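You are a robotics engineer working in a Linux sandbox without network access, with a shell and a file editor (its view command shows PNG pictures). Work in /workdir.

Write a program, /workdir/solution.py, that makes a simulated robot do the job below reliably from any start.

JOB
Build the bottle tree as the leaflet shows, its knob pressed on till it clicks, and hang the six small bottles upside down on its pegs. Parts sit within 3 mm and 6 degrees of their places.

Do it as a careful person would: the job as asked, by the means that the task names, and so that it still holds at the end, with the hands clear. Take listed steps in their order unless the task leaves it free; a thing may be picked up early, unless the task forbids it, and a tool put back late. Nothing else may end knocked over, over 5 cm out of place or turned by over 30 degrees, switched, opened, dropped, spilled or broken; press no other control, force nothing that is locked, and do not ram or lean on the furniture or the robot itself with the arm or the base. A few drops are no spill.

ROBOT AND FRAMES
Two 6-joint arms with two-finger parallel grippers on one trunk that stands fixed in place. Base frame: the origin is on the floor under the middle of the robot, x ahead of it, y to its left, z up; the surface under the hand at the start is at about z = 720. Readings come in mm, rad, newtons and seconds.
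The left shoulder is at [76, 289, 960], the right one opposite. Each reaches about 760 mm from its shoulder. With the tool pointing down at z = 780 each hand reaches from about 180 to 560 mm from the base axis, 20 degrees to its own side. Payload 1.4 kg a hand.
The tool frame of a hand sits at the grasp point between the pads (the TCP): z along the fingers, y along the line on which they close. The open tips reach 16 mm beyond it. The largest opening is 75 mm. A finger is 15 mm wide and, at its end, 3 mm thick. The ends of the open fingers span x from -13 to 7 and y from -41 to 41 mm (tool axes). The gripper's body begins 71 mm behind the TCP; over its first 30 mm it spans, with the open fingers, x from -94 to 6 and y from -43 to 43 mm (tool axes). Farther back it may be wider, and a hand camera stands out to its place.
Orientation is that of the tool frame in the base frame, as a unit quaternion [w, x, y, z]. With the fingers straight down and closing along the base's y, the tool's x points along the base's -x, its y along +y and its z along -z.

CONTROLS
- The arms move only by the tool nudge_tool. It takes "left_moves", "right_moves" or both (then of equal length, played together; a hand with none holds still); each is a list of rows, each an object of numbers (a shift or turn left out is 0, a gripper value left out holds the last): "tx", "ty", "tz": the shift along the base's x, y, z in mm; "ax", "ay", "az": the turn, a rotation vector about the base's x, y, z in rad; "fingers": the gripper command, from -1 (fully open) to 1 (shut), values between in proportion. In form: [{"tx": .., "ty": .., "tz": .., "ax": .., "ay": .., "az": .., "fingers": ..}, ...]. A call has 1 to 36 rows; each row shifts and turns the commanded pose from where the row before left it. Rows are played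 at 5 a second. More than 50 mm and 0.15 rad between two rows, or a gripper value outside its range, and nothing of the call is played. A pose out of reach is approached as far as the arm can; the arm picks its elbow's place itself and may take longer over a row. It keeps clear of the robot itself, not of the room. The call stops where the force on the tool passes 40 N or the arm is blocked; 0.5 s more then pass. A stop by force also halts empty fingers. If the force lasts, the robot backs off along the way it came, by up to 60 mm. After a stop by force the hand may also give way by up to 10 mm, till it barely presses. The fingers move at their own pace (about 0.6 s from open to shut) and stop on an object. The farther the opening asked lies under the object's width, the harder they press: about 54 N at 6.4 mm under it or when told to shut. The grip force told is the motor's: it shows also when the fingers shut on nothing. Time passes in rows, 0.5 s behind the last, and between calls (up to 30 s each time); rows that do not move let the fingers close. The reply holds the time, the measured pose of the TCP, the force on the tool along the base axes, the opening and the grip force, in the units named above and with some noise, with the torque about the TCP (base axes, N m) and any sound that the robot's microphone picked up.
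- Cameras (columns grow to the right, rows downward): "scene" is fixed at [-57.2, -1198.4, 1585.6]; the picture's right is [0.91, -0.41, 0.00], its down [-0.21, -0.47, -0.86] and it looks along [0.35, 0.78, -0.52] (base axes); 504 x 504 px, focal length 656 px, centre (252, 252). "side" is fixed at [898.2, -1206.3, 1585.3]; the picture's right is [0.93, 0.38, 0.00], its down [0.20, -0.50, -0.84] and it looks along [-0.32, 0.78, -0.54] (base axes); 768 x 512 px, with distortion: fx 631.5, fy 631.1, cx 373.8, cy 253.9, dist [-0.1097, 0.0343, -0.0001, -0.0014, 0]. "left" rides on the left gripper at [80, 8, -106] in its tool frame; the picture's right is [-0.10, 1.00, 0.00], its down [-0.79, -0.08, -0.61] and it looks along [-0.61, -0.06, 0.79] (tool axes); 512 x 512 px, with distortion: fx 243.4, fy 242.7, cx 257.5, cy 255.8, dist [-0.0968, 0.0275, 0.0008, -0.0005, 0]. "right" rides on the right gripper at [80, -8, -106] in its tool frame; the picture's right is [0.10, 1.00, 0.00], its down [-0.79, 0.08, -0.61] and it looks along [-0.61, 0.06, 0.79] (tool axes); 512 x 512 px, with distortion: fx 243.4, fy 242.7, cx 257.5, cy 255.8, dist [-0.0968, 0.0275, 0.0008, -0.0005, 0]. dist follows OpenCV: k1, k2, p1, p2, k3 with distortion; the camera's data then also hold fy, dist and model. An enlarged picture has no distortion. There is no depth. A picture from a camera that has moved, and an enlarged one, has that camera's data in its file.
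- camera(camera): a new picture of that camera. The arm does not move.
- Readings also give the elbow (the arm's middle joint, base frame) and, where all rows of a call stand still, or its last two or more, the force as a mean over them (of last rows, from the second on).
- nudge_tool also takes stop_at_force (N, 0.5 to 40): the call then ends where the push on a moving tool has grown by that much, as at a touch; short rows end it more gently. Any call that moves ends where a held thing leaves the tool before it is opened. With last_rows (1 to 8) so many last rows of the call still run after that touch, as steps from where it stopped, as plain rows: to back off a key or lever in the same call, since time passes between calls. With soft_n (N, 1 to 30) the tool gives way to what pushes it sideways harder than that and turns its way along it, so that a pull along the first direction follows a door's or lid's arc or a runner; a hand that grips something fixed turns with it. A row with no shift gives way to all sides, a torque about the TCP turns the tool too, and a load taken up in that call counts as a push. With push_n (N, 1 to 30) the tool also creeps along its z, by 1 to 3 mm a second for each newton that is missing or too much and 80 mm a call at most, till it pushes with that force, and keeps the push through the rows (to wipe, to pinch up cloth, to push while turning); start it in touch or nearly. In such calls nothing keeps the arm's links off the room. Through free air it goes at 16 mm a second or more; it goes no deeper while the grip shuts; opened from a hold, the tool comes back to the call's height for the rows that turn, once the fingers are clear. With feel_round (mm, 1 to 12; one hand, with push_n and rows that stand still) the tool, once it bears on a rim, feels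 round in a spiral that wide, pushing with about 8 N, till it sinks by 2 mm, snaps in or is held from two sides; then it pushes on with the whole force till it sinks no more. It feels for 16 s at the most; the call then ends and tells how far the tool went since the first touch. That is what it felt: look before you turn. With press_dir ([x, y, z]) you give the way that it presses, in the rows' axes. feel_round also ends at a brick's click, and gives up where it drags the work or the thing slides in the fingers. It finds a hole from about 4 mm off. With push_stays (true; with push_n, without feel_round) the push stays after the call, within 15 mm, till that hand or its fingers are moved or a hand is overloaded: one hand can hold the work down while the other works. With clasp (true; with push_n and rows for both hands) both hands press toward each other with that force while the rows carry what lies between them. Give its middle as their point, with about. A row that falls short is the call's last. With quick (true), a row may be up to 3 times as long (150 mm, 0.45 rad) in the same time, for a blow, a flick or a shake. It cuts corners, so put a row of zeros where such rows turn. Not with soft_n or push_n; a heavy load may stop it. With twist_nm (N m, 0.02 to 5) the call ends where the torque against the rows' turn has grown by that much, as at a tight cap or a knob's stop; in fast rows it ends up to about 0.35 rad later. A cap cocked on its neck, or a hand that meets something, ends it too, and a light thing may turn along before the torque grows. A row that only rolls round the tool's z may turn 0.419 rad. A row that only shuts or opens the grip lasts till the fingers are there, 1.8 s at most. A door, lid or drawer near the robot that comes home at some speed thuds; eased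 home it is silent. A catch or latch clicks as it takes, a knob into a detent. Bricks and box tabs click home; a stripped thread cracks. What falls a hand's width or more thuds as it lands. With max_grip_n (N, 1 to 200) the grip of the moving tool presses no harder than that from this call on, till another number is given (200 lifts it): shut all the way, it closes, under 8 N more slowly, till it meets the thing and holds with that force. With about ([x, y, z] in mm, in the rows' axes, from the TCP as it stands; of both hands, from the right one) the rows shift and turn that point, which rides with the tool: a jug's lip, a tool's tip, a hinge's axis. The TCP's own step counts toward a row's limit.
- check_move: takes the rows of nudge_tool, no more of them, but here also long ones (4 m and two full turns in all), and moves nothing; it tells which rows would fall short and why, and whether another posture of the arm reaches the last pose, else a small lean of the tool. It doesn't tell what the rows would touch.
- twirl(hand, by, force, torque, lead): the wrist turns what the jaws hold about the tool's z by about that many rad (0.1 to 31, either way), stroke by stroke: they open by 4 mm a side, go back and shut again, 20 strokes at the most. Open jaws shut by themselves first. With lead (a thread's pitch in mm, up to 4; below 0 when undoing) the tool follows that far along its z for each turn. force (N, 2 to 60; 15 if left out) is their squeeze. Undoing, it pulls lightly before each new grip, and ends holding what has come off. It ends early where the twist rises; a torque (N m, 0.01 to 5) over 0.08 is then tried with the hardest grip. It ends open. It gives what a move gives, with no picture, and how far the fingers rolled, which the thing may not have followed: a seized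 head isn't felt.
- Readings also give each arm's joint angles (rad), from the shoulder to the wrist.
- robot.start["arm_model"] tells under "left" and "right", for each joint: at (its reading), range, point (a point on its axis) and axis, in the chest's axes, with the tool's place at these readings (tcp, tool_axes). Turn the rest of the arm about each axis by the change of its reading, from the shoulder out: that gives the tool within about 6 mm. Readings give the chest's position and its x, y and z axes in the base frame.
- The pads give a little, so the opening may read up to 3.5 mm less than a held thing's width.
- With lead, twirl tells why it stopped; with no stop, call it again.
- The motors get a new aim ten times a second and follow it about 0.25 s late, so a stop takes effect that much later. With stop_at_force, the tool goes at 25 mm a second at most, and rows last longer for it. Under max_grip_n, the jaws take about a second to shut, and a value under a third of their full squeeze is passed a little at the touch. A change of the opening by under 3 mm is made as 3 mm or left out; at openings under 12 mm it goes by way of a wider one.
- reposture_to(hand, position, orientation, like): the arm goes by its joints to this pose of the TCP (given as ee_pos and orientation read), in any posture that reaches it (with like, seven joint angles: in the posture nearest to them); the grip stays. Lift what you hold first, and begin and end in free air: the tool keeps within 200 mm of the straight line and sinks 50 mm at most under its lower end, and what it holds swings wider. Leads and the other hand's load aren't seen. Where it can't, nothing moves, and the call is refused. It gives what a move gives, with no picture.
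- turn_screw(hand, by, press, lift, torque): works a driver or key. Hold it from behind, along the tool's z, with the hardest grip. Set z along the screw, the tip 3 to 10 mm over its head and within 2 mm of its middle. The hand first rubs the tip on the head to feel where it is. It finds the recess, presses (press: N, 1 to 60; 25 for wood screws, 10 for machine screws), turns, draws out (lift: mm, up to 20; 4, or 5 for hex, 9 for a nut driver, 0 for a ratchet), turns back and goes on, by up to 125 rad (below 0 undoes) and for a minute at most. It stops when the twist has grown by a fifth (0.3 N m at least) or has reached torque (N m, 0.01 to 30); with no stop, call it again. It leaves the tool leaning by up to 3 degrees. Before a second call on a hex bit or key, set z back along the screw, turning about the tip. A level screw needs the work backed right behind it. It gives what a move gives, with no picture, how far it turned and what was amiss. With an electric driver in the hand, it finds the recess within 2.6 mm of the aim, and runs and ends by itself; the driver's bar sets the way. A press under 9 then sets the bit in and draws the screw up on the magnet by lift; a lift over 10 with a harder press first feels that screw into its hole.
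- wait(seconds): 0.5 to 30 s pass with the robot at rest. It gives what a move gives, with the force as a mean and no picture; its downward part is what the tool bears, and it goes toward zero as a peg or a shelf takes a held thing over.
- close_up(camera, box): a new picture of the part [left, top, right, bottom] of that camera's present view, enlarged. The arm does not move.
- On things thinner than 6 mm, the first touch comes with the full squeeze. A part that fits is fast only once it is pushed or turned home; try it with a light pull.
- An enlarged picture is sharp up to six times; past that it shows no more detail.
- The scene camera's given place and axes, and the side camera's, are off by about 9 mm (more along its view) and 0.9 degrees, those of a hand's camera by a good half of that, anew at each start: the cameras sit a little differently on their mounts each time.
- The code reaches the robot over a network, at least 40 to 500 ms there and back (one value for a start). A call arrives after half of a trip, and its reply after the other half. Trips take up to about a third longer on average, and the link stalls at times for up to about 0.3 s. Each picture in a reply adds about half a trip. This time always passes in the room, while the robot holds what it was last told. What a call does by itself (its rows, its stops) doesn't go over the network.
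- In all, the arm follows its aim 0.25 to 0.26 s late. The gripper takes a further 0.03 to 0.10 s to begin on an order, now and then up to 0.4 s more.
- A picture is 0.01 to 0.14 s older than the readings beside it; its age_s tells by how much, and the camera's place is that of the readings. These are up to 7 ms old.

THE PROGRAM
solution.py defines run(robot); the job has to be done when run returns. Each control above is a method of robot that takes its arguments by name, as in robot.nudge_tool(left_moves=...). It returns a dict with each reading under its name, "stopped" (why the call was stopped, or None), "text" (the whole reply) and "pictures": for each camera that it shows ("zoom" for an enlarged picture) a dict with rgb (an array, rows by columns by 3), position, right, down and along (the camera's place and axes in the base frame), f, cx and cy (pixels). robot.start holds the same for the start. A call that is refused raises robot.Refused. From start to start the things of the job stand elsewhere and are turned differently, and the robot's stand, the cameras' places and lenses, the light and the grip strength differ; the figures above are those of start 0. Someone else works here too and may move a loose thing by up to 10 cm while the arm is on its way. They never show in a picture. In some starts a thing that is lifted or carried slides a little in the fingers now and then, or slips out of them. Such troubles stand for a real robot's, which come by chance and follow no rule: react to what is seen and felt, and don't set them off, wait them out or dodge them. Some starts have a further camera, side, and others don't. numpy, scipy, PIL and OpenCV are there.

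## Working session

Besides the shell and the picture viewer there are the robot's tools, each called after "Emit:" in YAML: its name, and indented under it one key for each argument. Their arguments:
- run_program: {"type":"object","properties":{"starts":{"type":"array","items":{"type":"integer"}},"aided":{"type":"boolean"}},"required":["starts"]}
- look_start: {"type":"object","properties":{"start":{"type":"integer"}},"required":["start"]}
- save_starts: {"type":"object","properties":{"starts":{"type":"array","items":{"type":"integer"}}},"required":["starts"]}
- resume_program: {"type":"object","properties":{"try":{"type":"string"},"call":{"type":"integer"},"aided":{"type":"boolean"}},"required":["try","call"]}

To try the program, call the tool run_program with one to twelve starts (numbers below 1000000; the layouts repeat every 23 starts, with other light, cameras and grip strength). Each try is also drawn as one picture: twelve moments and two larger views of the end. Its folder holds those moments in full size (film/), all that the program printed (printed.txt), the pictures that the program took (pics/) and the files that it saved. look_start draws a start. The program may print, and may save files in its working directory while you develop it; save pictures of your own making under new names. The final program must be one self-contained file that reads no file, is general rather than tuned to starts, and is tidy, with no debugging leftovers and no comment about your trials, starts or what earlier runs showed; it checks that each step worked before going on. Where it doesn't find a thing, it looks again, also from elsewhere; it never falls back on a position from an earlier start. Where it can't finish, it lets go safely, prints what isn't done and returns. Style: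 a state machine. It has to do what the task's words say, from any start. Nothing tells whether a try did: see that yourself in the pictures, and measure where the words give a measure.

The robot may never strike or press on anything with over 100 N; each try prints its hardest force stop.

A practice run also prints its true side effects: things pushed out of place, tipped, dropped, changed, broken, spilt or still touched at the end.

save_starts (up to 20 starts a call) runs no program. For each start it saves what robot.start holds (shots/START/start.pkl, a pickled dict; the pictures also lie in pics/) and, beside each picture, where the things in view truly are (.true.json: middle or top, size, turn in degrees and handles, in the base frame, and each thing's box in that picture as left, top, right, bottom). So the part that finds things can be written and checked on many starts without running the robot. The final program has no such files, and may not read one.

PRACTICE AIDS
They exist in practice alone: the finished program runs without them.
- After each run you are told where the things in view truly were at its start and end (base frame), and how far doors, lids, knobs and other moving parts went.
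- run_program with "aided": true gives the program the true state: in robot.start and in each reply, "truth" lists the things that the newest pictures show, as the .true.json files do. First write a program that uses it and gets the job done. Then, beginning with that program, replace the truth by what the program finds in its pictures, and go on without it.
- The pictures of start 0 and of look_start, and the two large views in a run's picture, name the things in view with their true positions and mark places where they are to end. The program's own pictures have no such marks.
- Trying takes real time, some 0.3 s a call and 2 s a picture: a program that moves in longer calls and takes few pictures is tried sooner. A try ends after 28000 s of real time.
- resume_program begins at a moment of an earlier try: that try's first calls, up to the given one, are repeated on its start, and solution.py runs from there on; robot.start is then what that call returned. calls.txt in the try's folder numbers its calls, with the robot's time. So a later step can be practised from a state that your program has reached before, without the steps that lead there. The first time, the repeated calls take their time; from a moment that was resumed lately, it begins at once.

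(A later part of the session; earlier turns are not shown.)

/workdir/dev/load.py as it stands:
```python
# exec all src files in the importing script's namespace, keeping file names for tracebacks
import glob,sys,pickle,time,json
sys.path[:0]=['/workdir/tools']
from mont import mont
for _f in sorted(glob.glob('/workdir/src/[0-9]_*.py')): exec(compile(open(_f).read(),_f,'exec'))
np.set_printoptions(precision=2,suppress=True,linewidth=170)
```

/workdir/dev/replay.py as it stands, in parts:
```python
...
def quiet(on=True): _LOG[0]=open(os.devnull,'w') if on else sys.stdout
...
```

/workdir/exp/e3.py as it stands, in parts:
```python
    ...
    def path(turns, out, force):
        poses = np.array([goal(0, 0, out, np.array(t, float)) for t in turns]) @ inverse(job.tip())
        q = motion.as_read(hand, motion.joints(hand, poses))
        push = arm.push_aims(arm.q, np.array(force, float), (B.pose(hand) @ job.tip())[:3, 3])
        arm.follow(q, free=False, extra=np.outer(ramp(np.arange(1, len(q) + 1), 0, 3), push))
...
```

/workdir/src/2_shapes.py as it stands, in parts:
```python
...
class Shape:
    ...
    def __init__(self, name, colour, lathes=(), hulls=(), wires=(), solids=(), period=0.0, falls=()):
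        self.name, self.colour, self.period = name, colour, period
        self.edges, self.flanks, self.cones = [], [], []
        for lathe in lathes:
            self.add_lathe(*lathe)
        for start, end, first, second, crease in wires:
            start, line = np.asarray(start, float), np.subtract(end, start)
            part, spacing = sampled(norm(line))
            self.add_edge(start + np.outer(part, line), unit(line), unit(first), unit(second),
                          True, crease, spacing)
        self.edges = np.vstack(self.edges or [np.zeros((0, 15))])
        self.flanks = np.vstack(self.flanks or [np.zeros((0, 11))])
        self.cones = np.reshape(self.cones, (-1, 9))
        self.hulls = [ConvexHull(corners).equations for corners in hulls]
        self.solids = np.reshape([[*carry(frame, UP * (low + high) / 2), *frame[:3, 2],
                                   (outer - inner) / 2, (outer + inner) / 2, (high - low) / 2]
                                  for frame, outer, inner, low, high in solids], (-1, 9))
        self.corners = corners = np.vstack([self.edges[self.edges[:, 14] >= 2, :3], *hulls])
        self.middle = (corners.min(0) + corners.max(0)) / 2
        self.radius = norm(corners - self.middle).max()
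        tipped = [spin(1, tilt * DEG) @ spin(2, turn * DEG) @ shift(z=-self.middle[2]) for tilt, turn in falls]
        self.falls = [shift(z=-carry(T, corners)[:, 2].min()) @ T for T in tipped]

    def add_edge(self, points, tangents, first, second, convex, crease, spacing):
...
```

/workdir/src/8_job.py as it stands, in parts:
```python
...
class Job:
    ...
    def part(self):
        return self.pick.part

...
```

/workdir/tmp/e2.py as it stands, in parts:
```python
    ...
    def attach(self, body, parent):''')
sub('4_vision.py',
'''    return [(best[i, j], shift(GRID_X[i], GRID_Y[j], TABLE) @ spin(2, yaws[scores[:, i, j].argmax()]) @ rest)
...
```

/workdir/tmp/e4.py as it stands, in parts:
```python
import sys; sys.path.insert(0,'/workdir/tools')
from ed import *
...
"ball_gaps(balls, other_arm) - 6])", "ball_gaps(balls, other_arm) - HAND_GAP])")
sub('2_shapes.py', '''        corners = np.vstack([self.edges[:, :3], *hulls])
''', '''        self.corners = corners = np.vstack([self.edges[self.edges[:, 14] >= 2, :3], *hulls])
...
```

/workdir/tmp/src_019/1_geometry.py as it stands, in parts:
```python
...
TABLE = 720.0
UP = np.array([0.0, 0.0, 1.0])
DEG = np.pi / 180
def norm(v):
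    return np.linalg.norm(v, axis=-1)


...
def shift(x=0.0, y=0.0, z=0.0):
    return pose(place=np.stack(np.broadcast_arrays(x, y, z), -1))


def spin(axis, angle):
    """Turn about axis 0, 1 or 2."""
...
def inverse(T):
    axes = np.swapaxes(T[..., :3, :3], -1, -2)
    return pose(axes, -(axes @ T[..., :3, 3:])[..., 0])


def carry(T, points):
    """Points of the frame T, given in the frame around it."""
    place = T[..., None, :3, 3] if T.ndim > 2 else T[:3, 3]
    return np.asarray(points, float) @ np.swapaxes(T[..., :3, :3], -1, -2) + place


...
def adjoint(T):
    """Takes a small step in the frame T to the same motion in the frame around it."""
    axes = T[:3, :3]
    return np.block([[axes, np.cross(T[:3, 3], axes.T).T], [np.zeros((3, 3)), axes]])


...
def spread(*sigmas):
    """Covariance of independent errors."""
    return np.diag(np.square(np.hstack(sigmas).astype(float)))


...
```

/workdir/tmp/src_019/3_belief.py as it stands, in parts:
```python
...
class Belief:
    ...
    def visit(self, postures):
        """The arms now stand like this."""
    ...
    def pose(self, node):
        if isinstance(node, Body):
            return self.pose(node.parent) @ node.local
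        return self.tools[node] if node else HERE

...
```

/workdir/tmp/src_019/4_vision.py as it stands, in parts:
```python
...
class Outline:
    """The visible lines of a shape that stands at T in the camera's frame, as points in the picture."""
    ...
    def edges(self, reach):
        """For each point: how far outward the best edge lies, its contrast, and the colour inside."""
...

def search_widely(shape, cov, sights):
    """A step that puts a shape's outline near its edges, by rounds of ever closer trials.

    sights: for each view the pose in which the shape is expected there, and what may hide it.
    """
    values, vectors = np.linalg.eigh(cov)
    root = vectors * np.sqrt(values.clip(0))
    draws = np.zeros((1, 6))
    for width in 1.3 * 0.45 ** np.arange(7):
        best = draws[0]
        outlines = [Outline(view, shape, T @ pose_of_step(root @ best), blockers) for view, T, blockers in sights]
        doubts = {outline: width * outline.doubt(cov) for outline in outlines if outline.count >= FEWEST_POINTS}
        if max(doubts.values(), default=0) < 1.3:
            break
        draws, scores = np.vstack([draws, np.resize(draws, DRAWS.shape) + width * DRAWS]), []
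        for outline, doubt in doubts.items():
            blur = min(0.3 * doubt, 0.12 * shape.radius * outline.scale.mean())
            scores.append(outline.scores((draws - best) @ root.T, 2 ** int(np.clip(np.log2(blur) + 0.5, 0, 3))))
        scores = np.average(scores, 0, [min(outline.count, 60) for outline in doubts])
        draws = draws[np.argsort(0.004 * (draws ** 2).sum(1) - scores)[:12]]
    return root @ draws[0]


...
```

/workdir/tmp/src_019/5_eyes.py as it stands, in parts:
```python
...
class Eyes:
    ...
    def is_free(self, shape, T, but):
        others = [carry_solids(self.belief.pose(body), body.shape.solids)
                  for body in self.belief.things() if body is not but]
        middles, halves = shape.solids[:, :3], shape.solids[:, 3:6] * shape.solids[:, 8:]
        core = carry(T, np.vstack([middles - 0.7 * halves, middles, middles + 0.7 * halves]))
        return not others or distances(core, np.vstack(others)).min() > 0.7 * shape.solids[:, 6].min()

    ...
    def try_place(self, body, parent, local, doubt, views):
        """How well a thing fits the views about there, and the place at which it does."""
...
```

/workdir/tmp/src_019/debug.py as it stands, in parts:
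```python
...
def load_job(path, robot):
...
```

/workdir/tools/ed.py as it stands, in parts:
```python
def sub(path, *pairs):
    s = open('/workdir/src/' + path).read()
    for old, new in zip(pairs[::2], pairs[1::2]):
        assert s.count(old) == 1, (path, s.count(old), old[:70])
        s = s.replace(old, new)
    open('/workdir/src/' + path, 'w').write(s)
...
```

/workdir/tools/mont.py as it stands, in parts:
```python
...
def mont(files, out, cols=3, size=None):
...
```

Emit:
run_program:
  starts: [46,47,48,49,50,51,52,53]
  aided: true

```text
start 46: the program ran to its end; ended at 181 s after 131 calls; force stops 0; side effects: none; picture: runs/020_start46/film.png
truly, at the start (base frame, mm): bottle tree foot middle [429.0, -71.0, 785.0], turned -94.0 degrees; upper tier middle [678.0, 439.0, 768.0], turned 0.0 degrees; draining peg middle [327.0, 248.0, 785.0], turned -89.0 degrees; small sauce bottle middle [641.0, -126.0, 800.0], turned 43.0 degrees; draining peg middle [377.0, 249.0, 785.0], turned -89.0 degrees; small sauce bottle middle [473.0, -391.0, 800.0], turned 170.0 degrees; draining peg middle [328.0, 198.0, 785.0], turned -89.0 degrees; small sauce bottle middle [674.0, -347.0, 800.0], turned 139.0 degrees; draining peg middle [378.0, 199.0, 785.0], turned -89.0 degrees; small sauce bottle middle [395.0, -287.0, 800.0], turned 154.0 degrees; draining peg middle [329.0, 148.0, 785.0], turned -89.0 degrees; small sauce bottle middle [489.0, -278.0, 800.0], turned -141.0 degrees; draining peg middle [379.0, 149.0, 785.0], turned -89.0 degrees; small sauce bottle middle [618.0, -531.0, 800.0], turned 17.0 degrees; top knob middle [648.0, 152.0, 738.0], turned 50.0 degrees; peg holder middle [353.0, 199.0, 740.0], turned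 -89.0 degrees
truly, at the end (base frame, mm): bottle tree foot middle [429.0, -71.0, 785.0], turned -94.0 degrees; upper tier middle [549.0, 249.0, 748.0], turned 102.0 degrees; draining peg middle [327.0, 248.0, 785.0], turned -89.0 degrees; small sauce bottle middle [638.0, -127.0, 800.0], turned 43.0 degrees; draining peg middle [377.0, 249.0, 785.0], turned -89.0 degrees; small sauce bottle middle [473.0, -391.0, 800.0], turned 170.0 degrees; draining peg middle [328.0, 198.0, 785.0], turned -89.0 degrees; small sauce bottle middle [674.0, -347.0, 800.0], turned 139.0 degrees; draining peg middle [378.0, 199.0, 785.0], turned -89.0 degrees; small sauce bottle middle [395.0, -287.0, 800.0], turned 154.0 degrees; draining peg middle [326.0, 151.0, 786.0], turned -10.0 degrees; small sauce bottle middle [489.0, -278.0, 800.0], turned -141.0 degrees; draining peg middle [592.0, -264.0, 728.0], turned -78.0 degrees; small sauce bottle middle [618.0, -531.0, 800.0], turned 17.0 degrees; top knob middle [500.0, -142.0, 744.0], turned -23.0 degrees; peg holder middle [353.0, 199.0, 740.0], turned -89.0 degrees
peg [329. 148. 786.] [ 15.  15. 115.] r245
bottle [ 638. -127.  800.] [ 53.  53. 160.] r206
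peg [ 592. -264.  728.] [ 15.  15. 115.] r246
upper tier [549. 249. 748.] [106.  96.  97.] r337
knob [ 500. -142.  744.] [40. 40. 36.] r93

start 47: the program ran to its end; ended at 180 s after 125 calls; force stops 0; side effects: none; picture: runs/020_start47/film.png
truly, at the start (base frame, mm): bottle tree foot middle [547.0, -56.0, 785.0], turned 90.0 degrees; upper tier middle [639.0, 173.0, 768.0], turned 108.0 degrees; draining peg middle [465.0, 271.0, 785.0], turned -102.0 degrees; small sauce bottle middle [345.0, -59.0, 800.0], turned -162.0 degrees; draining peg middle [514.0, 261.0, 785.0], turned -102.0 degrees; small sauce bottle middle [399.0, -533.0, 800.0], turned 71.0 degrees; draining peg middle [455.0, 222.0, 785.0], turned -102.0 degrees; small sauce bottle middle [452.0, -385.0, 800.0], turned 167.0 degrees; draining peg middle [504.0, 212.0, 785.0], turned -102.0 degrees; small sauce bottle middle [430.0, -263.0, 800.0], turned 73.0 degrees; draining peg middle [445.0, 173.0, 785.0], turned -102.0 degrees; small sauce bottle middle [542.0, -286.0, 800.0], turned 50.0 degrees; draining peg middle [494.0, 163.0, 785.0], turned -102.0 degrees; small sauce bottle middle [599.0, -397.0, 800.0], turned 123.0 degrees; top knob middle [674.0, 311.0, 738.0], turned 89.0 degrees; peg holder middle [480.0, 217.0, 740.0], turned -102.0 degrees
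truly, at the end (base frame, mm): bottle tree foot middle [547.0, -56.0, 785.0], turned 90.0 degrees; upper tier middle [433.0, -149.0, 755.0], turned 169.0 degrees; draining peg middle [465.0, 270.0, 785.0], turned -101.0 degrees; small sauce bottle middle [332.0, -179.0, 747.0], turned -171.0 degrees; draining peg middle [514.0, 261.0, 785.0], turned -101.0 degrees; small sauce bottle middle [399.0, -533.0, 800.0], turned 71.0 degrees; draining peg middle [455.0, 221.0, 785.0], turned -101.0 degrees; small sauce bottle middle [452.0, -385.0, 800.0], turned 167.0 degrees; draining peg middle [504.0, 212.0, 785.0], turned -101.0 degrees; small sauce bottle middle [430.0, -263.0, 800.0], turned 73.0 degrees; draining peg middle [446.0, 172.0, 785.0], turned -23.0 degrees; small sauce bottle middle [542.0, -286.0, 800.0], turned 50.0 degrees; draining peg middle [456.0, 80.0, 741.0], turned -95.0 degrees; small sauce bottle middle [599.0, -397.0, 800.0], turned 123.0 degrees; top knob middle [657.0, 310.0, 738.0], turned 89.0 degrees; peg holder middle [480.0, 217.0, 740.0], turned -101.0 degrees
peg [446. 172. 785.] [ 15.  15. 115.] r242
bottle [ 362. -175.  747.] [ 53.  53. 160.] r214
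peg [456.  80. 741.] [ 15.  15. 115.] r154
upper tier [ 433. -149.  755.] [106.  96.  97.] r143
knob [657. 310. 738.] [40. 40. 36.] r381

start 48: the program ran to its end; ended at 145 s after 107 calls; force stops 0; side effects: bt knob is still touched; picture: runs/020_start48/film.png
truly, at the start (base frame, mm): bottle tree foot middle [586.0, -45.0, 785.0], turned 168.0 degrees; upper tier middle [365.0, -33.0, 768.0], turned 102.0 degrees; draining peg middle [472.0, 308.0, 785.0], turned -103.0 degrees; small sauce bottle middle [485.0, -313.0, 800.0], turned 109.0 degrees; draining peg middle [521.0, 297.0, 785.0], turned -103.0 degrees; small sauce bottle middle [456.0, -589.0, 800.0], turned 156.0 degrees; draining peg middle [460.0, 260.0, 785.0], turned -103.0 degrees; small sauce bottle middle [685.0, -328.0, 800.0], turned 96.0 degrees; draining peg middle [509.0, 248.0, 785.0], turned -103.0 degrees; small sauce bottle middle [624.0, -432.0, 800.0], turned 141.0 degrees; draining peg middle [449.0, 211.0, 785.0], turned -103.0 degrees; small sauce bottle middle [493.0, -415.0, 800.0], turned -84.0 degrees; draining peg middle [497.0, 199.0, 785.0], turned -103.0 degrees; small sauce bottle middle [365.0, -469.0, 800.0], turned -11.0 degrees; top knob middle [665.0, 277.0, 738.0], turned -75.0 degrees; peg holder middle [485.0, 254.0, 740.0], turned -103.0 degrees
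truly, at the end (base frame, mm): bottle tree foot middle [586.0, -45.0, 785.0], turned 168.0 degrees; upper tier middle [374.0, -113.0, 748.0], turned 172.0 degrees; draining peg middle [472.0, 308.0, 785.0], turned -103.0 degrees; small sauce bottle middle [485.0, -313.0, 800.0], turned 109.0 degrees; draining peg middle [521.0, 297.0, 785.0], turned -103.0 degrees; small sauce bottle middle [456.0, -589.0, 800.0], turned 156.0 degrees; draining peg middle [461.0, 260.0, 785.0], turned -103.0 degrees; small sauce bottle middle [378.0, -215.0, 747.0], turned 99.0 degrees; draining peg middle [509.0, 248.0, 785.0], turned -103.0 degrees; small sauce bottle middle [624.0, -432.0, 800.0], turned 141.0 degrees; draining peg middle [449.0, 211.0, 785.0], turned -110.0 degrees; small sauce bottle middle [493.0, -415.0, 800.0], turned -84.0 degrees; draining peg middle [453.0, 32.0, 728.0], turned 142.0 degrees; small sauce bottle middle [365.0, -469.0, 800.0], turned -11.0 degrees; top knob middle [667.0, 274.0, 802.0], turned -75.0 degrees; peg holder middle [485.0, 254.0, 740.0], turned -103.0 degrees
peg [448. 211. 786.] [ 15.  15. 115.] r288
bottle [ 378. -215.  747.] [ 53.  53. 160.] r260
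peg [453.  32. 728.] [ 15.  15. 115.] r146
3 ERR ms, opening)
    ~~~~~~~~~^^^^^^^^^^^^^^^
  File "solution.py", line 1229, in play
    raise Setback(f'the {self.hand} arm stopped: {reply["stopped"]}')
<run_path>.Setback: the right arm stopped: stopped in row 7 (right hand): the held thing left the tool; the commanded pose is now the measured one

4 ERR Traceback (most recent call last):
  File "solution.py", line 2656, in run
    M.travel(h, M.joints(h, goal))
                ~~~~~~~~^^^^^^^^^
  File "solution.py", line 1323, in joints
    raise Setback(f'the {hand} hand cannot reach there')
<run_path>.Setback: the left hand cannot reach there

start 49: the program ran to its end; ended at 134 s after 118 calls; force stops 0; side effects: none; picture: runs/020_start49/film.png
truly, at the start (base frame, mm): bottle tree foot middle [486.0, -38.0, 785.0], turned -76.0 degrees; upper tier middle [511.0, 234.0, 768.0], turned 91.0 degrees; draining peg middle [314.0, 294.0, 785.0], turned -74.0 degrees; small sauce bottle middle [689.0, -48.0, 800.0], turned 110.0 degrees; draining peg middle [363.0, 308.0, 785.0], turned -74.0 degrees; small sauce bottle middle [514.0, -353.0, 800.0], turned -100.0 degrees; draining peg middle [328.0, 246.0, 785.0], turned -74.0 degrees; small sauce bottle middle [445.0, -242.0, 800.0], turned -170.0 degrees; draining peg middle [376.0, 260.0, 785.0], turned -74.0 degrees; small sauce bottle middle [606.0, -252.0, 800.0], turned 68.0 degrees; draining peg middle [341.0, 198.0, 785.0], turned -74.0 degrees; small sauce bottle middle [702.0, -352.0, 800.0], turned 122.0 degrees; draining peg middle [390.0, 211.0, 785.0], turned -74.0 degrees; small sauce bottle middle [573.0, -487.0, 800.0], turned 158.0 degrees; top knob middle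 [537.0, 425.0, 738.0], turned -136.0 degrees; peg holder middle [352.0, 253.0, 740.0], turned -74.0 degrees
truly, at the end (base frame, mm): bottle tree foot middle [487.0, -38.0, 785.0], turned -76.0 degrees; upper tier middle [652.0, 175.0, 764.0], turned 57.0 degrees; draining peg middle [314.0, 294.0, 785.0], turned -75.0 degrees; small sauce bottle middle [744.0, -252.0, 747.0], turned 101.0 degrees; draining peg middle [362.0, 307.0, 785.0], turned -75.0 degrees; small sauce bottle middle [514.0, -353.0, 800.0], turned -100.0 degrees; draining peg middle [327.0, 246.0, 785.0], turned -75.0 degrees; small sauce bottle middle [445.0, -242.0, 800.0], turned -170.0 degrees; draining peg middle [376.0, 259.0, 785.0], turned -75.0 degrees; small sauce bottle middle [606.0, -252.0, 800.0], turned 68.0 degrees; draining peg middle [341.0, 198.0, 785.0], turned -159.0 degrees; small sauce bottle middle [703.0, -355.0, 800.0], turned 123.0 degrees; draining peg middle [504.0, -81.0, 734.0], turned -69.0 degrees; small sauce bottle middle [573.0, -487.0, 800.0], turned 158.0 degrees; top knob middle [537.0, 425.0, 738.0], turned -136.0 degrees; peg holder middle [351.0, 252.0, 740.0], turned -75.0 degrees
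peg [341. 197. 786.] [ 15.  15. 115.] r272
bottle [ 744. -252.  747.] [ 53.  53. 160.] r344
peg [504. -81. 734.] [ 15.  15. 115.] r50
upper tier [652. 175. 764.] [106.  96.  97.] r282
4 ERR y", line 2188, in fetch
    self.take(self.pick)
    ~~~~~~~~~^^^^^^^^^^^
  File "solution.py", line 1944, in take
    expect_within(6)
    ~~~~~~~~~~~~~^^^
  File "solution.py", line 1936, in expect_within
    raise Setback(f'the {part.shape.name} has moved')
<run_path>.Setback: the knob has moved

start 50: the program ran to its end; ended at 131 s after 118 calls; force stops 0; side effects: none; picture: runs/020_start50/film.png
truly, at the start (base frame, mm): bottle tree foot middle [453.0, -14.0, 785.0], turned -179.0 degrees; upper tier middle [487.0, 266.0, 768.0], turned 165.0 degrees; draining peg middle [306.0, 266.0, 785.0], turned -95.0 degrees; small sauce bottle middle [466.0, -332.0, 800.0], turned -110.0 degrees; draining peg middle [356.0, 261.0, 785.0], turned -95.0 degrees; small sauce bottle middle [765.0, -338.0, 800.0], turned 100.0 degrees; draining peg middle [301.0, 216.0, 785.0], turned -95.0 degrees; small sauce bottle middle [382.0, -416.0, 800.0], turned -43.0 degrees; draining peg middle [351.0, 211.0, 785.0], turned -95.0 degrees; small sauce bottle middle [588.0, -209.0, 800.0], turned 56.0 degrees; draining peg middle [297.0, 166.0, 785.0], turned -95.0 degrees; small sauce bottle middle [740.0, -215.0, 800.0], turned -85.0 degrees; draining peg middle [347.0, 161.0, 785.0], turned -95.0 degrees; small sauce bottle middle [486.0, -470.0, 800.0], turned 96.0 degrees; top knob middle [532.0, 381.0, 738.0], turned 101.0 degrees; peg holder middle [326.0, 213.0, 740.0], turned -95.0 degrees
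truly, at the end (base frame, mm): bottle tree foot middle [453.0, -15.0, 785.0], turned -179.0 degrees; upper tier middle [470.0, 154.0, 770.0], turned -164.0 degrees; draining peg middle [306.0, 265.0, 785.0], turned -95.0 degrees; small sauce bottle middle [466.0, -332.0, 800.0], turned -110.0 degrees; draining peg middle [356.0, 261.0, 785.0], turned -95.0 degrees; small sauce bottle middle [765.0, -338.0, 800.0], turned 100.0 degrees; draining peg middle [301.0, 215.0, 785.0], turned -95.0 degrees; small sauce bottle middle [382.0, -416.0, 800.0], turned -43.0 degrees; draining peg middle [351.0, 211.0, 785.0], turned -95.0 degrees; small sauce bottle middle [389.0, -255.0, 747.0], turned 131.0 degrees; small sauce bottle middle [740.0, -215.0, 800.0], turned -85.0 degrees; draining peg middle [346.0, 161.0, 785.0], turned -97.0 degrees; small sauce bottle middle [486.0, -470.0, 800.0], turned 96.0 degrees; top knob middle [506.0, 376.0, 738.0], turned 101.0 degrees; peg holder middle [326.0, 213.0, 740.0], turned -95.0 degrees; leaflet middle [763.0, 283.0, 853.0], turned -90.0 degrees
peg [347. 162. 786.] [ 15.  15. 115.] r203
bottle [ 389. -255.  747.] [ 53.  53. 160.] r251
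peg [186. -57.  53.] [ 15.  15. 115.] r272
upper tier [470. 154. 770.] [106.  96.  97.] r167
knob [506. 376. 738.] [40. 40. 36.] r391

start 51: the program ran to its end; ended at 123 s after 109 calls; force stops 0; side effects: bt knob on the floor; picture: runs/020_start51/film.png
truly, at the start (base frame, mm): bottle tree foot middle [427.0, 4.0, 785.0], turned -105.0 degrees; upper tier middle [523.0, 480.0, 768.0], turned -37.0 degrees; draining peg middle [465.0, 330.0, 785.0], turned -94.0 degrees; small sauce bottle middle [756.0, 5.0, 800.0], turned -163.0 degrees; draining peg middle [515.0, 327.0, 785.0], turned -94.0 degrees; small sauce bottle middle [572.0, -244.0, 800.0], turned 0.0 degrees; draining peg middle [462.0, 280.0, 785.0], turned -94.0 degrees; small sauce bottle middle [697.0, -210.0, 800.0], turned 130.0 degrees; draining peg middle [512.0, 277.0, 785.0], turned -94.0 degrees; small sauce bottle middle [441.0, -259.0, 800.0], turned 14.0 degrees; draining peg middle [459.0, 230.0, 785.0], turned -94.0 degrees; small sauce bottle middle [685.0, -420.0, 800.0], turned -83.0 degrees; draining peg middle [509.0, 227.0, 785.0], turned -94.0 degrees; small sauce bottle middle [545.0, -389.0, 800.0], turned -107.0 degrees; top knob middle [398.0, 482.0, 738.0], turned -113.0 degrees; peg holder middle [487.0, 278.0, 740.0], turned -94.0 degrees
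truly, at the end (base frame, mm): bottle tree foot middle [427.0, 4.0, 785.0], turned -105.0 degrees; upper tier middle [500.0, 538.0, 768.0], turned -37.0 degrees; draining peg middle [465.0, 330.0, 785.0], turned -97.0 degrees; small sauce bottle middle [776.0, 32.0, 747.0], turned -142.0 degrees; draining peg middle [515.0, 327.0, 785.0], turned -93.0 degrees; small sauce bottle middle [572.0, -244.0, 800.0], turned 0.0 degrees; draining peg middle [463.0, 280.0, 785.0], turned -93.0 degrees; small sauce bottle middle [697.0, -210.0, 800.0], turned 130.0 degrees; draining peg middle [512.0, 277.0, 785.0], turned -93.0 degrees; small sauce bottle middle [441.0, -259.0, 800.0], turned 14.0 degrees; draining peg middle [459.0, 231.0, 785.0], turned -82.0 degrees; small sauce bottle middle [685.0, -420.0, 800.0], turned -83.0 degrees; draining peg middle [571.0, 185.0, 728.0], turned -47.0 degrees; small sauce bottle middle [545.0, -389.0, 800.0], turned -107.0 degrees; peg holder middle [488.0, 279.0, 740.0], turned -93.0 degrees
peg [459. 231. 786.] [ 15.  15. 115.] r232
bottle [776.  32. 747.] [ 53.  53. 160.] r356
peg [571. 185. 728.] [ 15.  15. 115.] r236
3 ERR ithin(20)
    ~~~~~~~~~~~~~^^^^
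  File "solution.py", line 1934, in expect_within
    self.expect(hand, part)
    ~~~~~~~~~~~^^^^^^^^^^^^
  File "solution.py", line 1918, in expect
    raise Setback(f'the {body.shape.name} is not where it was')
<run_path>.Setback: the upper tier is not where it was

knob [ 713. -751.   18.] [40. 40. 36.] r808

start 52: the program ran to its end; ended at 150 s after 125 calls; force stops 0; side effects: none; picture: runs/020_start52/film.png
truly, at the start (base frame, mm): bottle tree foot middle [501.0, 58.0, 785.0], turned 87.0 degrees; upper tier middle [581.0, 342.0, 768.0], turned -8.0 degrees; draining peg middle [399.0, 347.0, 785.0], turned -71.0 degrees; small sauce bottle middle [497.0, -144.0, 800.0], turned -127.0 degrees; draining peg middle [447.0, 363.0, 785.0], turned -71.0 degrees; small sauce bottle middle [510.0, -298.0, 800.0], turned -24.0 degrees; draining peg middle [415.0, 300.0, 785.0], turned -71.0 degrees; small sauce bottle middle [691.0, -73.0, 800.0], turned 151.0 degrees; draining peg middle [463.0, 316.0, 785.0], turned -71.0 degrees; small sauce bottle middle [522.0, -405.0, 800.0], turned 79.0 degrees; draining peg middle [431.0, 252.0, 785.0], turned -71.0 degrees; small sauce bottle middle [420.0, -413.0, 800.0], turned -111.0 degrees; draining peg middle [479.0, 268.0, 785.0], turned -71.0 degrees; small sauce bottle middle [684.0, -288.0, 800.0], turned 50.0 degrees; top knob middle [494.0, 512.0, 738.0], turned -105.0 degrees; peg holder middle [439.0, 308.0, 740.0], turned -71.0 degrees
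truly, at the end (base frame, mm): bottle tree foot middle [501.0, 57.0, 785.0], turned 87.0 degrees; upper tier middle [582.0, 119.0, 783.0], turned 12.0 degrees; draining peg middle [400.0, 347.0, 785.0], turned -71.0 degrees; small sauce bottle middle [497.0, -144.0, 800.0], turned -127.0 degrees; draining peg middle [447.0, 363.0, 785.0], turned -71.0 degrees; small sauce bottle middle [510.0, -298.0, 800.0], turned -24.0 degrees; draining peg middle [416.0, 299.0, 785.0], turned -71.0 degrees; small sauce bottle middle [687.0, -74.0, 800.0], turned 151.0 degrees; draining peg middle [463.0, 316.0, 785.0], turned -71.0 degrees; small sauce bottle middle [522.0, -405.0, 800.0], turned 79.0 degrees; draining peg middle [431.0, 252.0, 785.0], turned 17.0 degrees; small sauce bottle middle [420.0, -413.0, 800.0], turned -111.0 degrees; draining peg middle [396.0, 185.0, 728.0], turned -74.0 degrees; small sauce bottle middle [684.0, -288.0, 800.0], turned 50.0 degrees; top knob middle [546.0, 278.0, 738.0], turned -157.0 degrees; peg holder middle [439.0, 308.0, 740.0], turned -71.0 degrees
peg [431. 252. 786.] [ 15.  15. 115.] r210
bottle [687. -74. 800.] [ 53.  53. 160.] r222
peg [396. 185. 728.] [ 15.  15. 115.] r170
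upper tier [582. 119. 783.] [106.  96.  97.] r97
knob [546. 278. 738.] [40. 40. 36.] r224

start 53: the program ran to its end; ended at 138 s after 128 calls; force stops 0; side effects: none; picture: runs/020_start53/film.png
truly, at the start (base frame, mm): bottle tree foot middle [470.0, -71.0, 785.0], turned -74.0 degrees; upper tier middle [379.0, 384.0, 768.0], turned 93.0 degrees; draining peg middle [342.0, 263.0, 785.0], turned -111.0 degrees; small sauce bottle middle [485.0, -379.0, 800.0], turned 113.0 degrees; draining peg middle [389.0, 245.0, 785.0], turned -111.0 degrees; small sauce bottle middle [375.0, -481.0, 800.0], turned 78.0 degrees; draining peg middle [324.0, 216.0, 785.0], turned -111.0 degrees; small sauce bottle middle [576.0, -449.0, 800.0], turned -94.0 degrees; draining peg middle [371.0, 198.0, 785.0], turned -111.0 degrees; small sauce bottle middle [679.0, -94.0, 800.0], turned -112.0 degrees; draining peg middle [306.0, 169.0, 785.0], turned -111.0 degrees; small sauce bottle middle [636.0, -300.0, 800.0], turned 98.0 degrees; draining peg middle [353.0, 151.0, 785.0], turned -111.0 degrees; small sauce bottle middle [464.0, -297.0, 800.0], turned -160.0 degrees; top knob middle [621.0, 335.0, 738.0], turned 11.0 degrees; peg holder middle [347.0, 207.0, 740.0], turned -111.0 degrees
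truly, at the end (base frame, mm): bottle tree foot middle [470.0, -71.0, 785.0], turned -74.0 degrees; upper tier middle [711.0, 10.0, 748.0], turned -38.0 degrees; draining peg middle [342.0, 263.0, 785.0], turned -111.0 degrees; small sauce bottle middle [485.0, -379.0, 800.0], turned 113.0 degrees; draining peg middle [389.0, 244.0, 785.0], turned -111.0 degrees; small sauce bottle middle [375.0, -481.0, 800.0], turned 78.0 degrees; draining peg middle [324.0, 216.0, 785.0], turned -111.0 degrees; small sauce bottle middle [576.0, -449.0, 800.0], turned -94.0 degrees; draining peg middle [371.0, 198.0, 785.0], turned -111.0 degrees; small sauce bottle middle [648.0, -258.0, 746.0], turned -74.0 degrees; draining peg middle [402.0, -135.0, 744.0], turned -39.0 degrees; small sauce bottle middle [636.0, -306.0, 800.0], turned 99.0 degrees; draining peg middle [352.0, 151.0, 785.0], turned -122.0 degrees; small sauce bottle middle [464.0, -297.0, 800.0], turned -160.0 degrees; top knob middle [613.0, 199.0, 738.0], turned -2.0 degrees; peg holder middle [347.0, 207.0, 740.0], turned -111.0 degrees
peg [353. 151. 786.] [ 15.  15. 115.] r243
bottle [ 648. -258.  746.] [ 53.  53. 160.] r268
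peg [ 402. -135.  744.] [ 15.  15. 115.] r87
upper tier [711.  10. 748.] [106.  96.  97.] r265
knob [613. 199. 738.] [40. 40. 36.] r309
```

```bash
cd /workdir; cat > dev/cases.py <<'EOF'
from replay import *
quiet()
class Rb:
    n=0;truth=None
def case(s,k): return load_job(f'/workdir/runs/020_start{s}/job{k}.pkl',Rb)
ALL=[(s,k) for s in range(46,54) for k in range(5) if os.path.exists(f'/workdir/runs/020_start{s}/job{k}.pkl')]
if __name__=='__main__':
    fs=[]
    for a in sys.argv[1:]:
        J=case(*a.split('.'))
        for v in (J.case['close']+J.case['wide'])[:4]:
            cv2.imwrite(f:=f'/workdir/tmp/c{len(fs)}.png',v.rgb[...,::-1]);fs.append(f)
        print(a,[v.camera for v in J.case['close']],J.case['truth']['tilt'])
    mont(fs,'/workdir/tmp/m.jpg',8,230)
EOF
cd dev; python cases.py 46.3 46.4 47.2 47.3 49.2 49.3 50.3 52.3 53.2 53.3
```

```text
46.3 ['scene', 'right', 'left', 'side'] 78
46.4 ['scene', 'right', 'left', 'side'] 75
47.2 ['scene', 'right', 'left', 'side'] 105
47.3 ['scene', 'right', 'left', 'side'] 116
49.2 ['scene', 'right', 'left', 'side'] 90
49.3 ['scene', 'right', 'left', 'side'] 78
50.3 ['scene', 'right', 'left', 'side'] 101
52.3 ['scene', 'right', 'left', 'side'] 48
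53.2 ['scene', 'side'] 78
53.3 ['scene', 'right', 'left', 'side'] 78
```

View /workdir/tmp/m.jpg

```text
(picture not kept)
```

```bash
cd /workdir; cat tools/ed.py; cat > tmp/e5.py <<'EOF'
import sys; sys.path.insert(0,'/workdir/tools')
from ed import *
sub('2_shapes',
"""        self.corners = corners = np.vstack([self.edges[self.edges[:, 14] >= 2, :3], *hulls])
        self.middle = (corners.min(0) + corners.max(0)) / 2
        self.radius = norm(corners - self.middle).max()
        tipped = [spin(1, tilt * DEG) @ spin(2, turn * DEG) @ shift(z=-self.middle[2]) for tilt, turn in falls]
        self.falls = [shift(z=-carry(T, corners)[:, 2].min()) @ T for T in tipped]
""",
"""        self.corners = np.vstack([self.edges[self.edges[:, 14] >= 2, :3], *hulls])
        self.middle = (self.corners.min(0) + self.corners.max(0)) / 2
        self.radius = norm(self.corners - self.middle).max()
        self.falls = [self.tipped(tilt * DEG, turn * DEG) for tilt, turn in falls]

    def tipped(self, tilt, turn):
        \"\"\"The pose in which it touches the floor when it is turned and tilted about its middle.\"\"\"
        T = spin(1, tilt) @ spin(2, turn) @ shift(z=-self.middle[2])
        return shift(z=-carry(T, self.corners)[:, 2].min()) @ T
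""")
EOF
python tmp/e5.py; cat >> src/4_vision.py <<'EOF'


TUMBLE_REACH = 36
TUMBLE_SHIFTS = np.mgrid[-TUMBLE_REACH:TUMBLE_REACH + 1:6, -TUMBLE_REACH:TUMBLE_REACH + 1:6, 1:18:8].reshape(3, -1).T


def tumble(shape, spot, cameras):
    """Likely poses of a shape that lies anyhow on or about a spot, best first.

    cameras: for each view its pose.
    """
    cameras = [(view, inverse(T), blur_for(2.5 * view.focal[0] / norm(T[:3, 3] - spot))) for view, T in cameras]
    found = []
    for tilt in np.arange(0, 181, 18) * DEG:
        for turn in np.arange(0.01, shape.period or 0.1, 20 * DEG):
            yaws = np.linspace(0, 2 * np.pi, int(19 * np.sin(tilt)) + 1, endpoint=False)
            for T in shift(*spot) @ spin(2, yaws) @ shape.tipped(tilt, turn):
                steps = np.hstack([TUMBLE_SHIFTS @ T[:3, :3], 0 * TUMBLE_SHIFTS])
                scores = np.zeros(len(steps))
                for view, back, blur in cameras:
                    outline = Outline(view, shape, back @ T, [])
                    scores += outline.count and outline.scores(steps, blur).clip(0)
                found.append((scores.max(), shift(*TUMBLE_SHIFTS[scores.argmax()]) @ T))
    return [T for _, T in sorted(found, key=lambda option: -option[0])]
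EOF
cat > tmp/e5.py <<'EOF'
import sys; sys.path.insert(0,'/workdir/tools')
from ed import *
sub('4_vision',
"""            blur = min(0.3 * doubt, 0.12 * shape.radius * outline.scale.mean())
            scores.append(outline.scores((draws - best) @ root.T, 2 ** int(np.clip(np.log2(blur) + 0.5, 0, 3))))
""","""            blur = blur_for(min(0.3 * doubt, 0.12 * shape.radius * outline.scale.mean()))
            scores.append(outline.scores((draws - best) @ root.T, blur))
""",
"""def search_widely(""","""def blur_for(pixels):
    return 2 ** int(np.clip(np.log2(pixels) + 0.5, 0, 3))


def search_widely(""")
EOF
python tmp/e5.py
cat > dev/t_tumble.py <<'EOF'
from cases import *
fs=[]
for a in sys.argv[1:]:
    J=case(*a.split('.'));c=J.case;E,B=J.eyes,J.belief;part=c['part'];sh=part.shape;views=c['close'];t0=time.time()
    cams=[]
    for v in views: B.visit(v.postures);cams.append((v,B.pose(E.cameras[v.camera])))
    spot=np.r_[c['spot'][:2],TABLE]
    Ts=[T for T in tumble(sh,spot,cams)[:60] if E.is_free(sh,T,None)][:8];t1=time.time()
    out=[]
    for T in Ts:
        ad=adjoint(shift(z=sh.middle[2]));q,pl=E.try_place(part,None,T,ad@spread(4,4,4,.16,.16,.16 if sh.period else .001)@ad.T,views)
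        out.append((q,pl))
    print(a,sh.name,c['truth']['tilt'],'%.0fs %.0fs'%(t1-t0,time.time()-t1),*['%.2f(e%.0f t%.0f)'%(q,norm(carry(pl[1],sh.middle*UP)-c['truth']['centre']),np.degrees(np.arccos(pl[1][2,2]))) for q,pl in out],flush=True)
EOF
cd dev; export OMP_NUM_THREADS=1 OPENBLAS_NUM_THREADS=1; (python t_tumble.py 46.3 46.4 47.2 47.3 49.2 49.3 47.1 48.1 48.2 > ../tmp/o1.txt 2>&1 &  python t_tumble.py 50.3 52.3 53.2 53.3 46.2 49.1 50.1 51.1 53.1 51.2 52.2 52.4 53.4 > ../tmp/o2.txt 2>&1; wait); cat ../tmp/o1.txt ../tmp/o2.txt
```

```text
def sub(path, *pairs):
    s = open('/workdir/src/' + path).read()
    for old, new in zip(pairs[::2], pairs[1::2]):
        assert s.count(old) == 1, (path, s.count(old), old[:70])
        s = s.replace(old, new)
    open('/workdir/src/' + path, 'w').write(s)
def between(path, first, after, new):
    """replace from the start of `first` up to the start of `after`"""
    s = open('/workdir/src/' + path).read()
    assert s.count(first) == 1, (path, s.count(first), first)
    a = s.index(first); b = s.index(after, a + 1) if after else len(s)
    open('/workdir/src/' + path, 'w').write(s[:a] + new + s[b:])
Traceback (most recent call last):
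  File "/workdir/dev/t_tumble.py", line 8, in <module>
    Ts=[T for T in tumble(sh,spot,cams)[:60] if E.is_free(sh,T,None)][:8];t1=time.time()
                   ~~~~~~^^^^^^^^^^^^^^
  File "/workdir/src/4_vision.py", line 277, in tumble
    cameras = [(view, inverse(T), blur_for(2.5 * view.focal[0] / norm(T[:3, 3] - spot))) for view, T in cameras]
                                  ^^^^^^^^
NameError: name 'blur_for' is not defined
Traceback (most recent call last):
  File "/workdir/dev/t_tumble.py", line 8, in <module>
    Ts=[T for T in tumble(sh,spot,cams)[:60] if E.is_free(sh,T,None)][:8];t1=time.time()
                   ~~~~~~^^^^^^^^^^^^^^
  File "/workdir/src/4_vision.py", line 277, in tumble
    cameras = [(view, inverse(T), blur_for(2.5 * view.focal[0] / norm(T[:3, 3] - spot))) for view, T in cameras]
                                  ^^^^^^^^
NameError: name 'blur_for' is not definedTraceback (most recent call last):
  File "/workdir/tmp/e5.py", line 3, in <module>
    sub('2_shapes',
    ~~~^^^^^^^^^^^^
    """        self.corners = corners = np.vstack([self.edges[self.edges[:, 14] >= 2, :3], *hulls])
    ^^^^^^^^^^^^^^^^^^^^^^^^^^^^^^^^^^^^^^^^^^^^^^^^^^^^^^^^^^^^^^^^^^^^^^^^^^^^^^^^^^^^^^^^^^^^^^^
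    ...<13 lines>...
            return shift(z=-carry(T, self.corners)[:, 2].min()) @ T
            ^^^^^^^^^^^^^^^^^^^^^^^^^^^^^^^^^^^^^^^^^^^^^^^^^^^^^^^
    """)
    ^^^^
  File "/workdir/tools/ed.py", line 2, in sub
    s = open('/workdir/src/' + path).read()
        ~~~~^^^^^^^^^^^^^^^^^^^^^^^^
FileNotFoundError: [Errno 2] No such file or directory: '/workdir/src/2_shapes'
Traceback (most recent call last):
  File "/workdir/tmp/e5.py", line 3, in <module>
    sub('4_vision',
    ~~~^^^^^^^^^^^^
  File "/workdir/tools/ed.py", line 2, in sub
    s = open('/workdir/src/' + path).read()
        ~~~~^^^^^^^^^^^^^^^^^^^^^^^^
FileNotFoundError: [Errno 2] No such file or directory: '/workdir/src/4_vision'
```

```bash
cd /workdir; cat > tmp/e5.py <<'EOF'
import sys; sys.path.insert(0,'/workdir/tools')
from ed import *
sub('2_shapes.py',
"""        self.corners = corners = np.vstack([self.edges[self.edges[:, 14] >= 2, :3], *hulls])
        self.middle = (corners.min(0) + corners.max(0)) / 2
        self.radius = norm(corners - self.middle).max()
        tipped = [spin(1, tilt * DEG) @ spin(2, turn * DEG) @ shift(z=-self.middle[2]) for tilt, turn in falls]
        self.falls = [shift(z=-carry(T, corners)[:, 2].min()) @ T for T in tipped]
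""",
"""        self.corners = np.vstack([self.edges[self.edges[:, 14] >= 2, :3], *hulls])
        self.middle = (self.corners.min(0) + self.corners.max(0)) / 2
        self.radius = norm(self.corners - self.middle).max()
        self.falls = [self.tipped(tilt * DEG, turn * DEG) for tilt, turn in falls]

    def tipped(self, tilt, turn):
        \"\"\"The pose in which it touches the floor when it is turned and tilted about its middle.\"\"\"
        T = spin(1, tilt) @ spin(2, turn) @ shift(z=-self.middle[2])
        return shift(z=-carry(T, self.corners)[:, 2].min()) @ T
""")
sub('4_vision.py',
"""            blur = min(0.3 * doubt, 0.12 * shape.radius * outline.scale.mean())
            scores.append(outline.scores((draws - best) @ root.T, 2 ** int(np.clip(np.log2(blur) + 0.5, 0, 3))))
""","""            blur = blur_for(min(0.3 * doubt, 0.12 * shape.radius * outline.scale.mean()))
            scores.append(outline.scores((draws - best) @ root.T, blur))
""",
"""def search_widely(""","""def blur_for(pixels):
    return 2 ** int(np.clip(np.log2(pixels) + 0.5, 0, 3))


def search_widely(""")
EOF
python tmp/e5.py
cd dev; export OMP_NUM_THREADS=1 OPENBLAS_NUM_THREADS=1; (python t_tumble.py 46.3 46.4 47.2 47.3 49.2 49.3 47.1 48.1 48.2 > ../tmp/o1.txt 2>&1 &  python t_tumble.py 50.3 52.3 53.2 53.3 46.2 49.1 50.1 51.1 53.1 51.2 52.2 52.4 53.4 > ../tmp/o2.txt 2>&1; wait); cat ../tmp/o1.txt ../tmp/o2.txt
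```

```text
46.3 upper tier 78 11s 2s 0.82(e19 t79) 0.82(e19 t77) 0.82(e19 t78) 0.24(e22 t158) 0.23(e26 t140) 0.17(e23 t144) 0.22(e23 t158) 0.82(e19 t81)
46.4 knob 75 1s 1s 0.89(e12 t76) 0.00(e13 t42) 0.00(e15 t50) 0.00(e14 t38) 0.00(e12 t37) 0.00(e16 t66) 0.84(e13 t95) 0.00(e13 t141)
47.2 peg 105 1s 2s 0.89(e14 t74) 0.89(e14 t106) 0.88(e8 t106) 0.59(e20 t99) 0.89(e13 t74) 0.88(e11 t94) 0.89(e14 t112) 0.89(e20 t87)
47.3 upper tier 116 12s 2s 0.92(e9 t113) 0.91(e8 t116) 0.91(e8 t115) 0.91(e8 t117) 0.92(e11 t117) 0.91(e11 t118) 0.91(e8 t117) 0.91(e13 t110)
49.2 peg 90 1s 1s 0.00(e15 t90) 0.00(e18 t92) 0.00(e16 t89) 0.00(e27 t58) 0.00(e25 t118) 0.00(e66 t138) 0.00(e65 t42) 0.00(e17 t80)
49.3 upper tier 78 11s 2s 0.80(e20 t79) 0.79(e20 t80) 0.83(e18 t76) 0.78(e19 t83) 0.80(e19 t79) 0.59(e15 t78) 0.80(e19 t79) 0.56(e15 t79)
47.1 bottle 90 1s 1s 0.76(e18 t91) 0.77(e10 t91) 0.74(e10 t90) 0.77(e18 t93) 0.74(e24 t95) 0.00(e35 t70) 0.45(e16 t57) 0.76(e29 t92)
48.1 bottle 90 1s 1s 0.62(e44 t59) 0.85(e14 t102) 0.61(e46 t57) 0.46(e46 t110) 0.82(e13 t88) 0.41(e66 t38) 0.82(e11 t89) 0.55(e55 t42)
48.2 peg 90 1s 2s 0.80(e15 t90) 0.80(e15 t90) 0.80(e15 t91) 0.80(e15 t90) 0.80(e17 t92) 0.80(e18 t89) 0.80(e14 t91) 0.43(e30 t119)
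50.3 upper tier 101 11s 2s 0.85(e10 t101) 0.84(e11 t100) 0.85(e10 t101) 0.53(e13 t100) 0.85(e10 t100) 0.84(e10 t108) 0.84(e6 t95) 0.85(e10 t101)
52.3 upper tier 48 11s 2s 0.86(e12 t47) 0.86(e12 t48) 0.86(e12 t48) 0.24(e22 t112) 0.31(e11 t105) 0.38(e12 t48) 0.86(e12 t51) 0.27(e5 t74)
53.2 peg 78 1s 1s 0.92(e10 t102) 0.38(e81 t35) 0.37(e79 t145) 0.50(e56 t140) 0.47(e41 t53) 0.91(e10 t78) 0.48(e46 t63) 0.92(e12 t80)
53.3 upper tier 78 11s 2s 0.84(e20 t78) 0.85(e20 t78) 0.85(e21 t79) 0.84(e19 t79) 0.85(e21 t80) 0.17(e38 t104) 0.84(e20 t78) 0.00(e39 t134)
46.2 peg 90 1s 2s 0.93(e13 t87) 0.92(e10 t92) 0.93(e14 t93) 0.44(e18 t62) 0.92(e11 t87) 0.42(e48 t55) 0.42(e53 t125) 0.92(e20 t86)
49.1 bottle 90 2s 2s 0.85(e20 t90) 0.82(e20 t91) 0.00(e28 t96) 0.81(e19 t85) 0.35(e21 t87) 0.33(e30 t104) 0.00(e19 t87) 0.22(e36 t127)
50.1 bottle 90 1s 1s 0.81(e3 t89) 0.86(e7 t83) 0.83(e3 t91) 0.81(e2 t89) 0.83(e3 t94) 0.32(e71 t0) 0.00(e41 t142) 0.00(e39 t73)
51.1 bottle 90 2s 2s 0.00(e8 t86) 0.00(e7 t86) 0.00(e7 t87) 0.00(e34 t76) 0.00(e9 t100) 0.00(e15 t83) 0.64(e6 t93) 0.00(e65 t68)
53.1 bottle 91 2s 2s 0.81(e9 t88) 0.81(e10 t90) 0.00(e41 t73) 0.00(e41 t108) 0.00(e22 t83) 0.24(e23 t110) 0.00(e5 t88) 0.00(e49 t64)
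51.2 peg 90 1s 2s 0.94(e5 t90) 0.94(e9 t90) 0.94(e6 t90) 0.94(e6 t90) 0.94(e8 t90) 0.80(e12 t90) 0.80(e12 t90) 0.94(e9 t90)
52.2 peg 90 0s 0s 0.84(e29 t94) 0.00(e32 t106) 0.84(e24 t86) 0.84(e23 t94) 0.01(e50 t124) 0.00(e40 t53) 0.00(e49 t135) 0.01(e42 t57)
52.4 knob 75 1s 1s 0.80(e4 t75) 0.79(e4 t76) 0.67(e4 t96) 0.37(e8 t20) 0.80(e4 t76) 0.42(e5 t16) 0.44(e5 t14) 0.80(e4 t75)
53.4 knob 0 1s 1s 0.88(e12 t0) 0.89(e11 t1) 0.33(e15 t30) 0.28(e27 t150) 0.89(e11 t1) 0.26(e22 t126) 0.88(e11 t1) 0.90(e11 t1)
```

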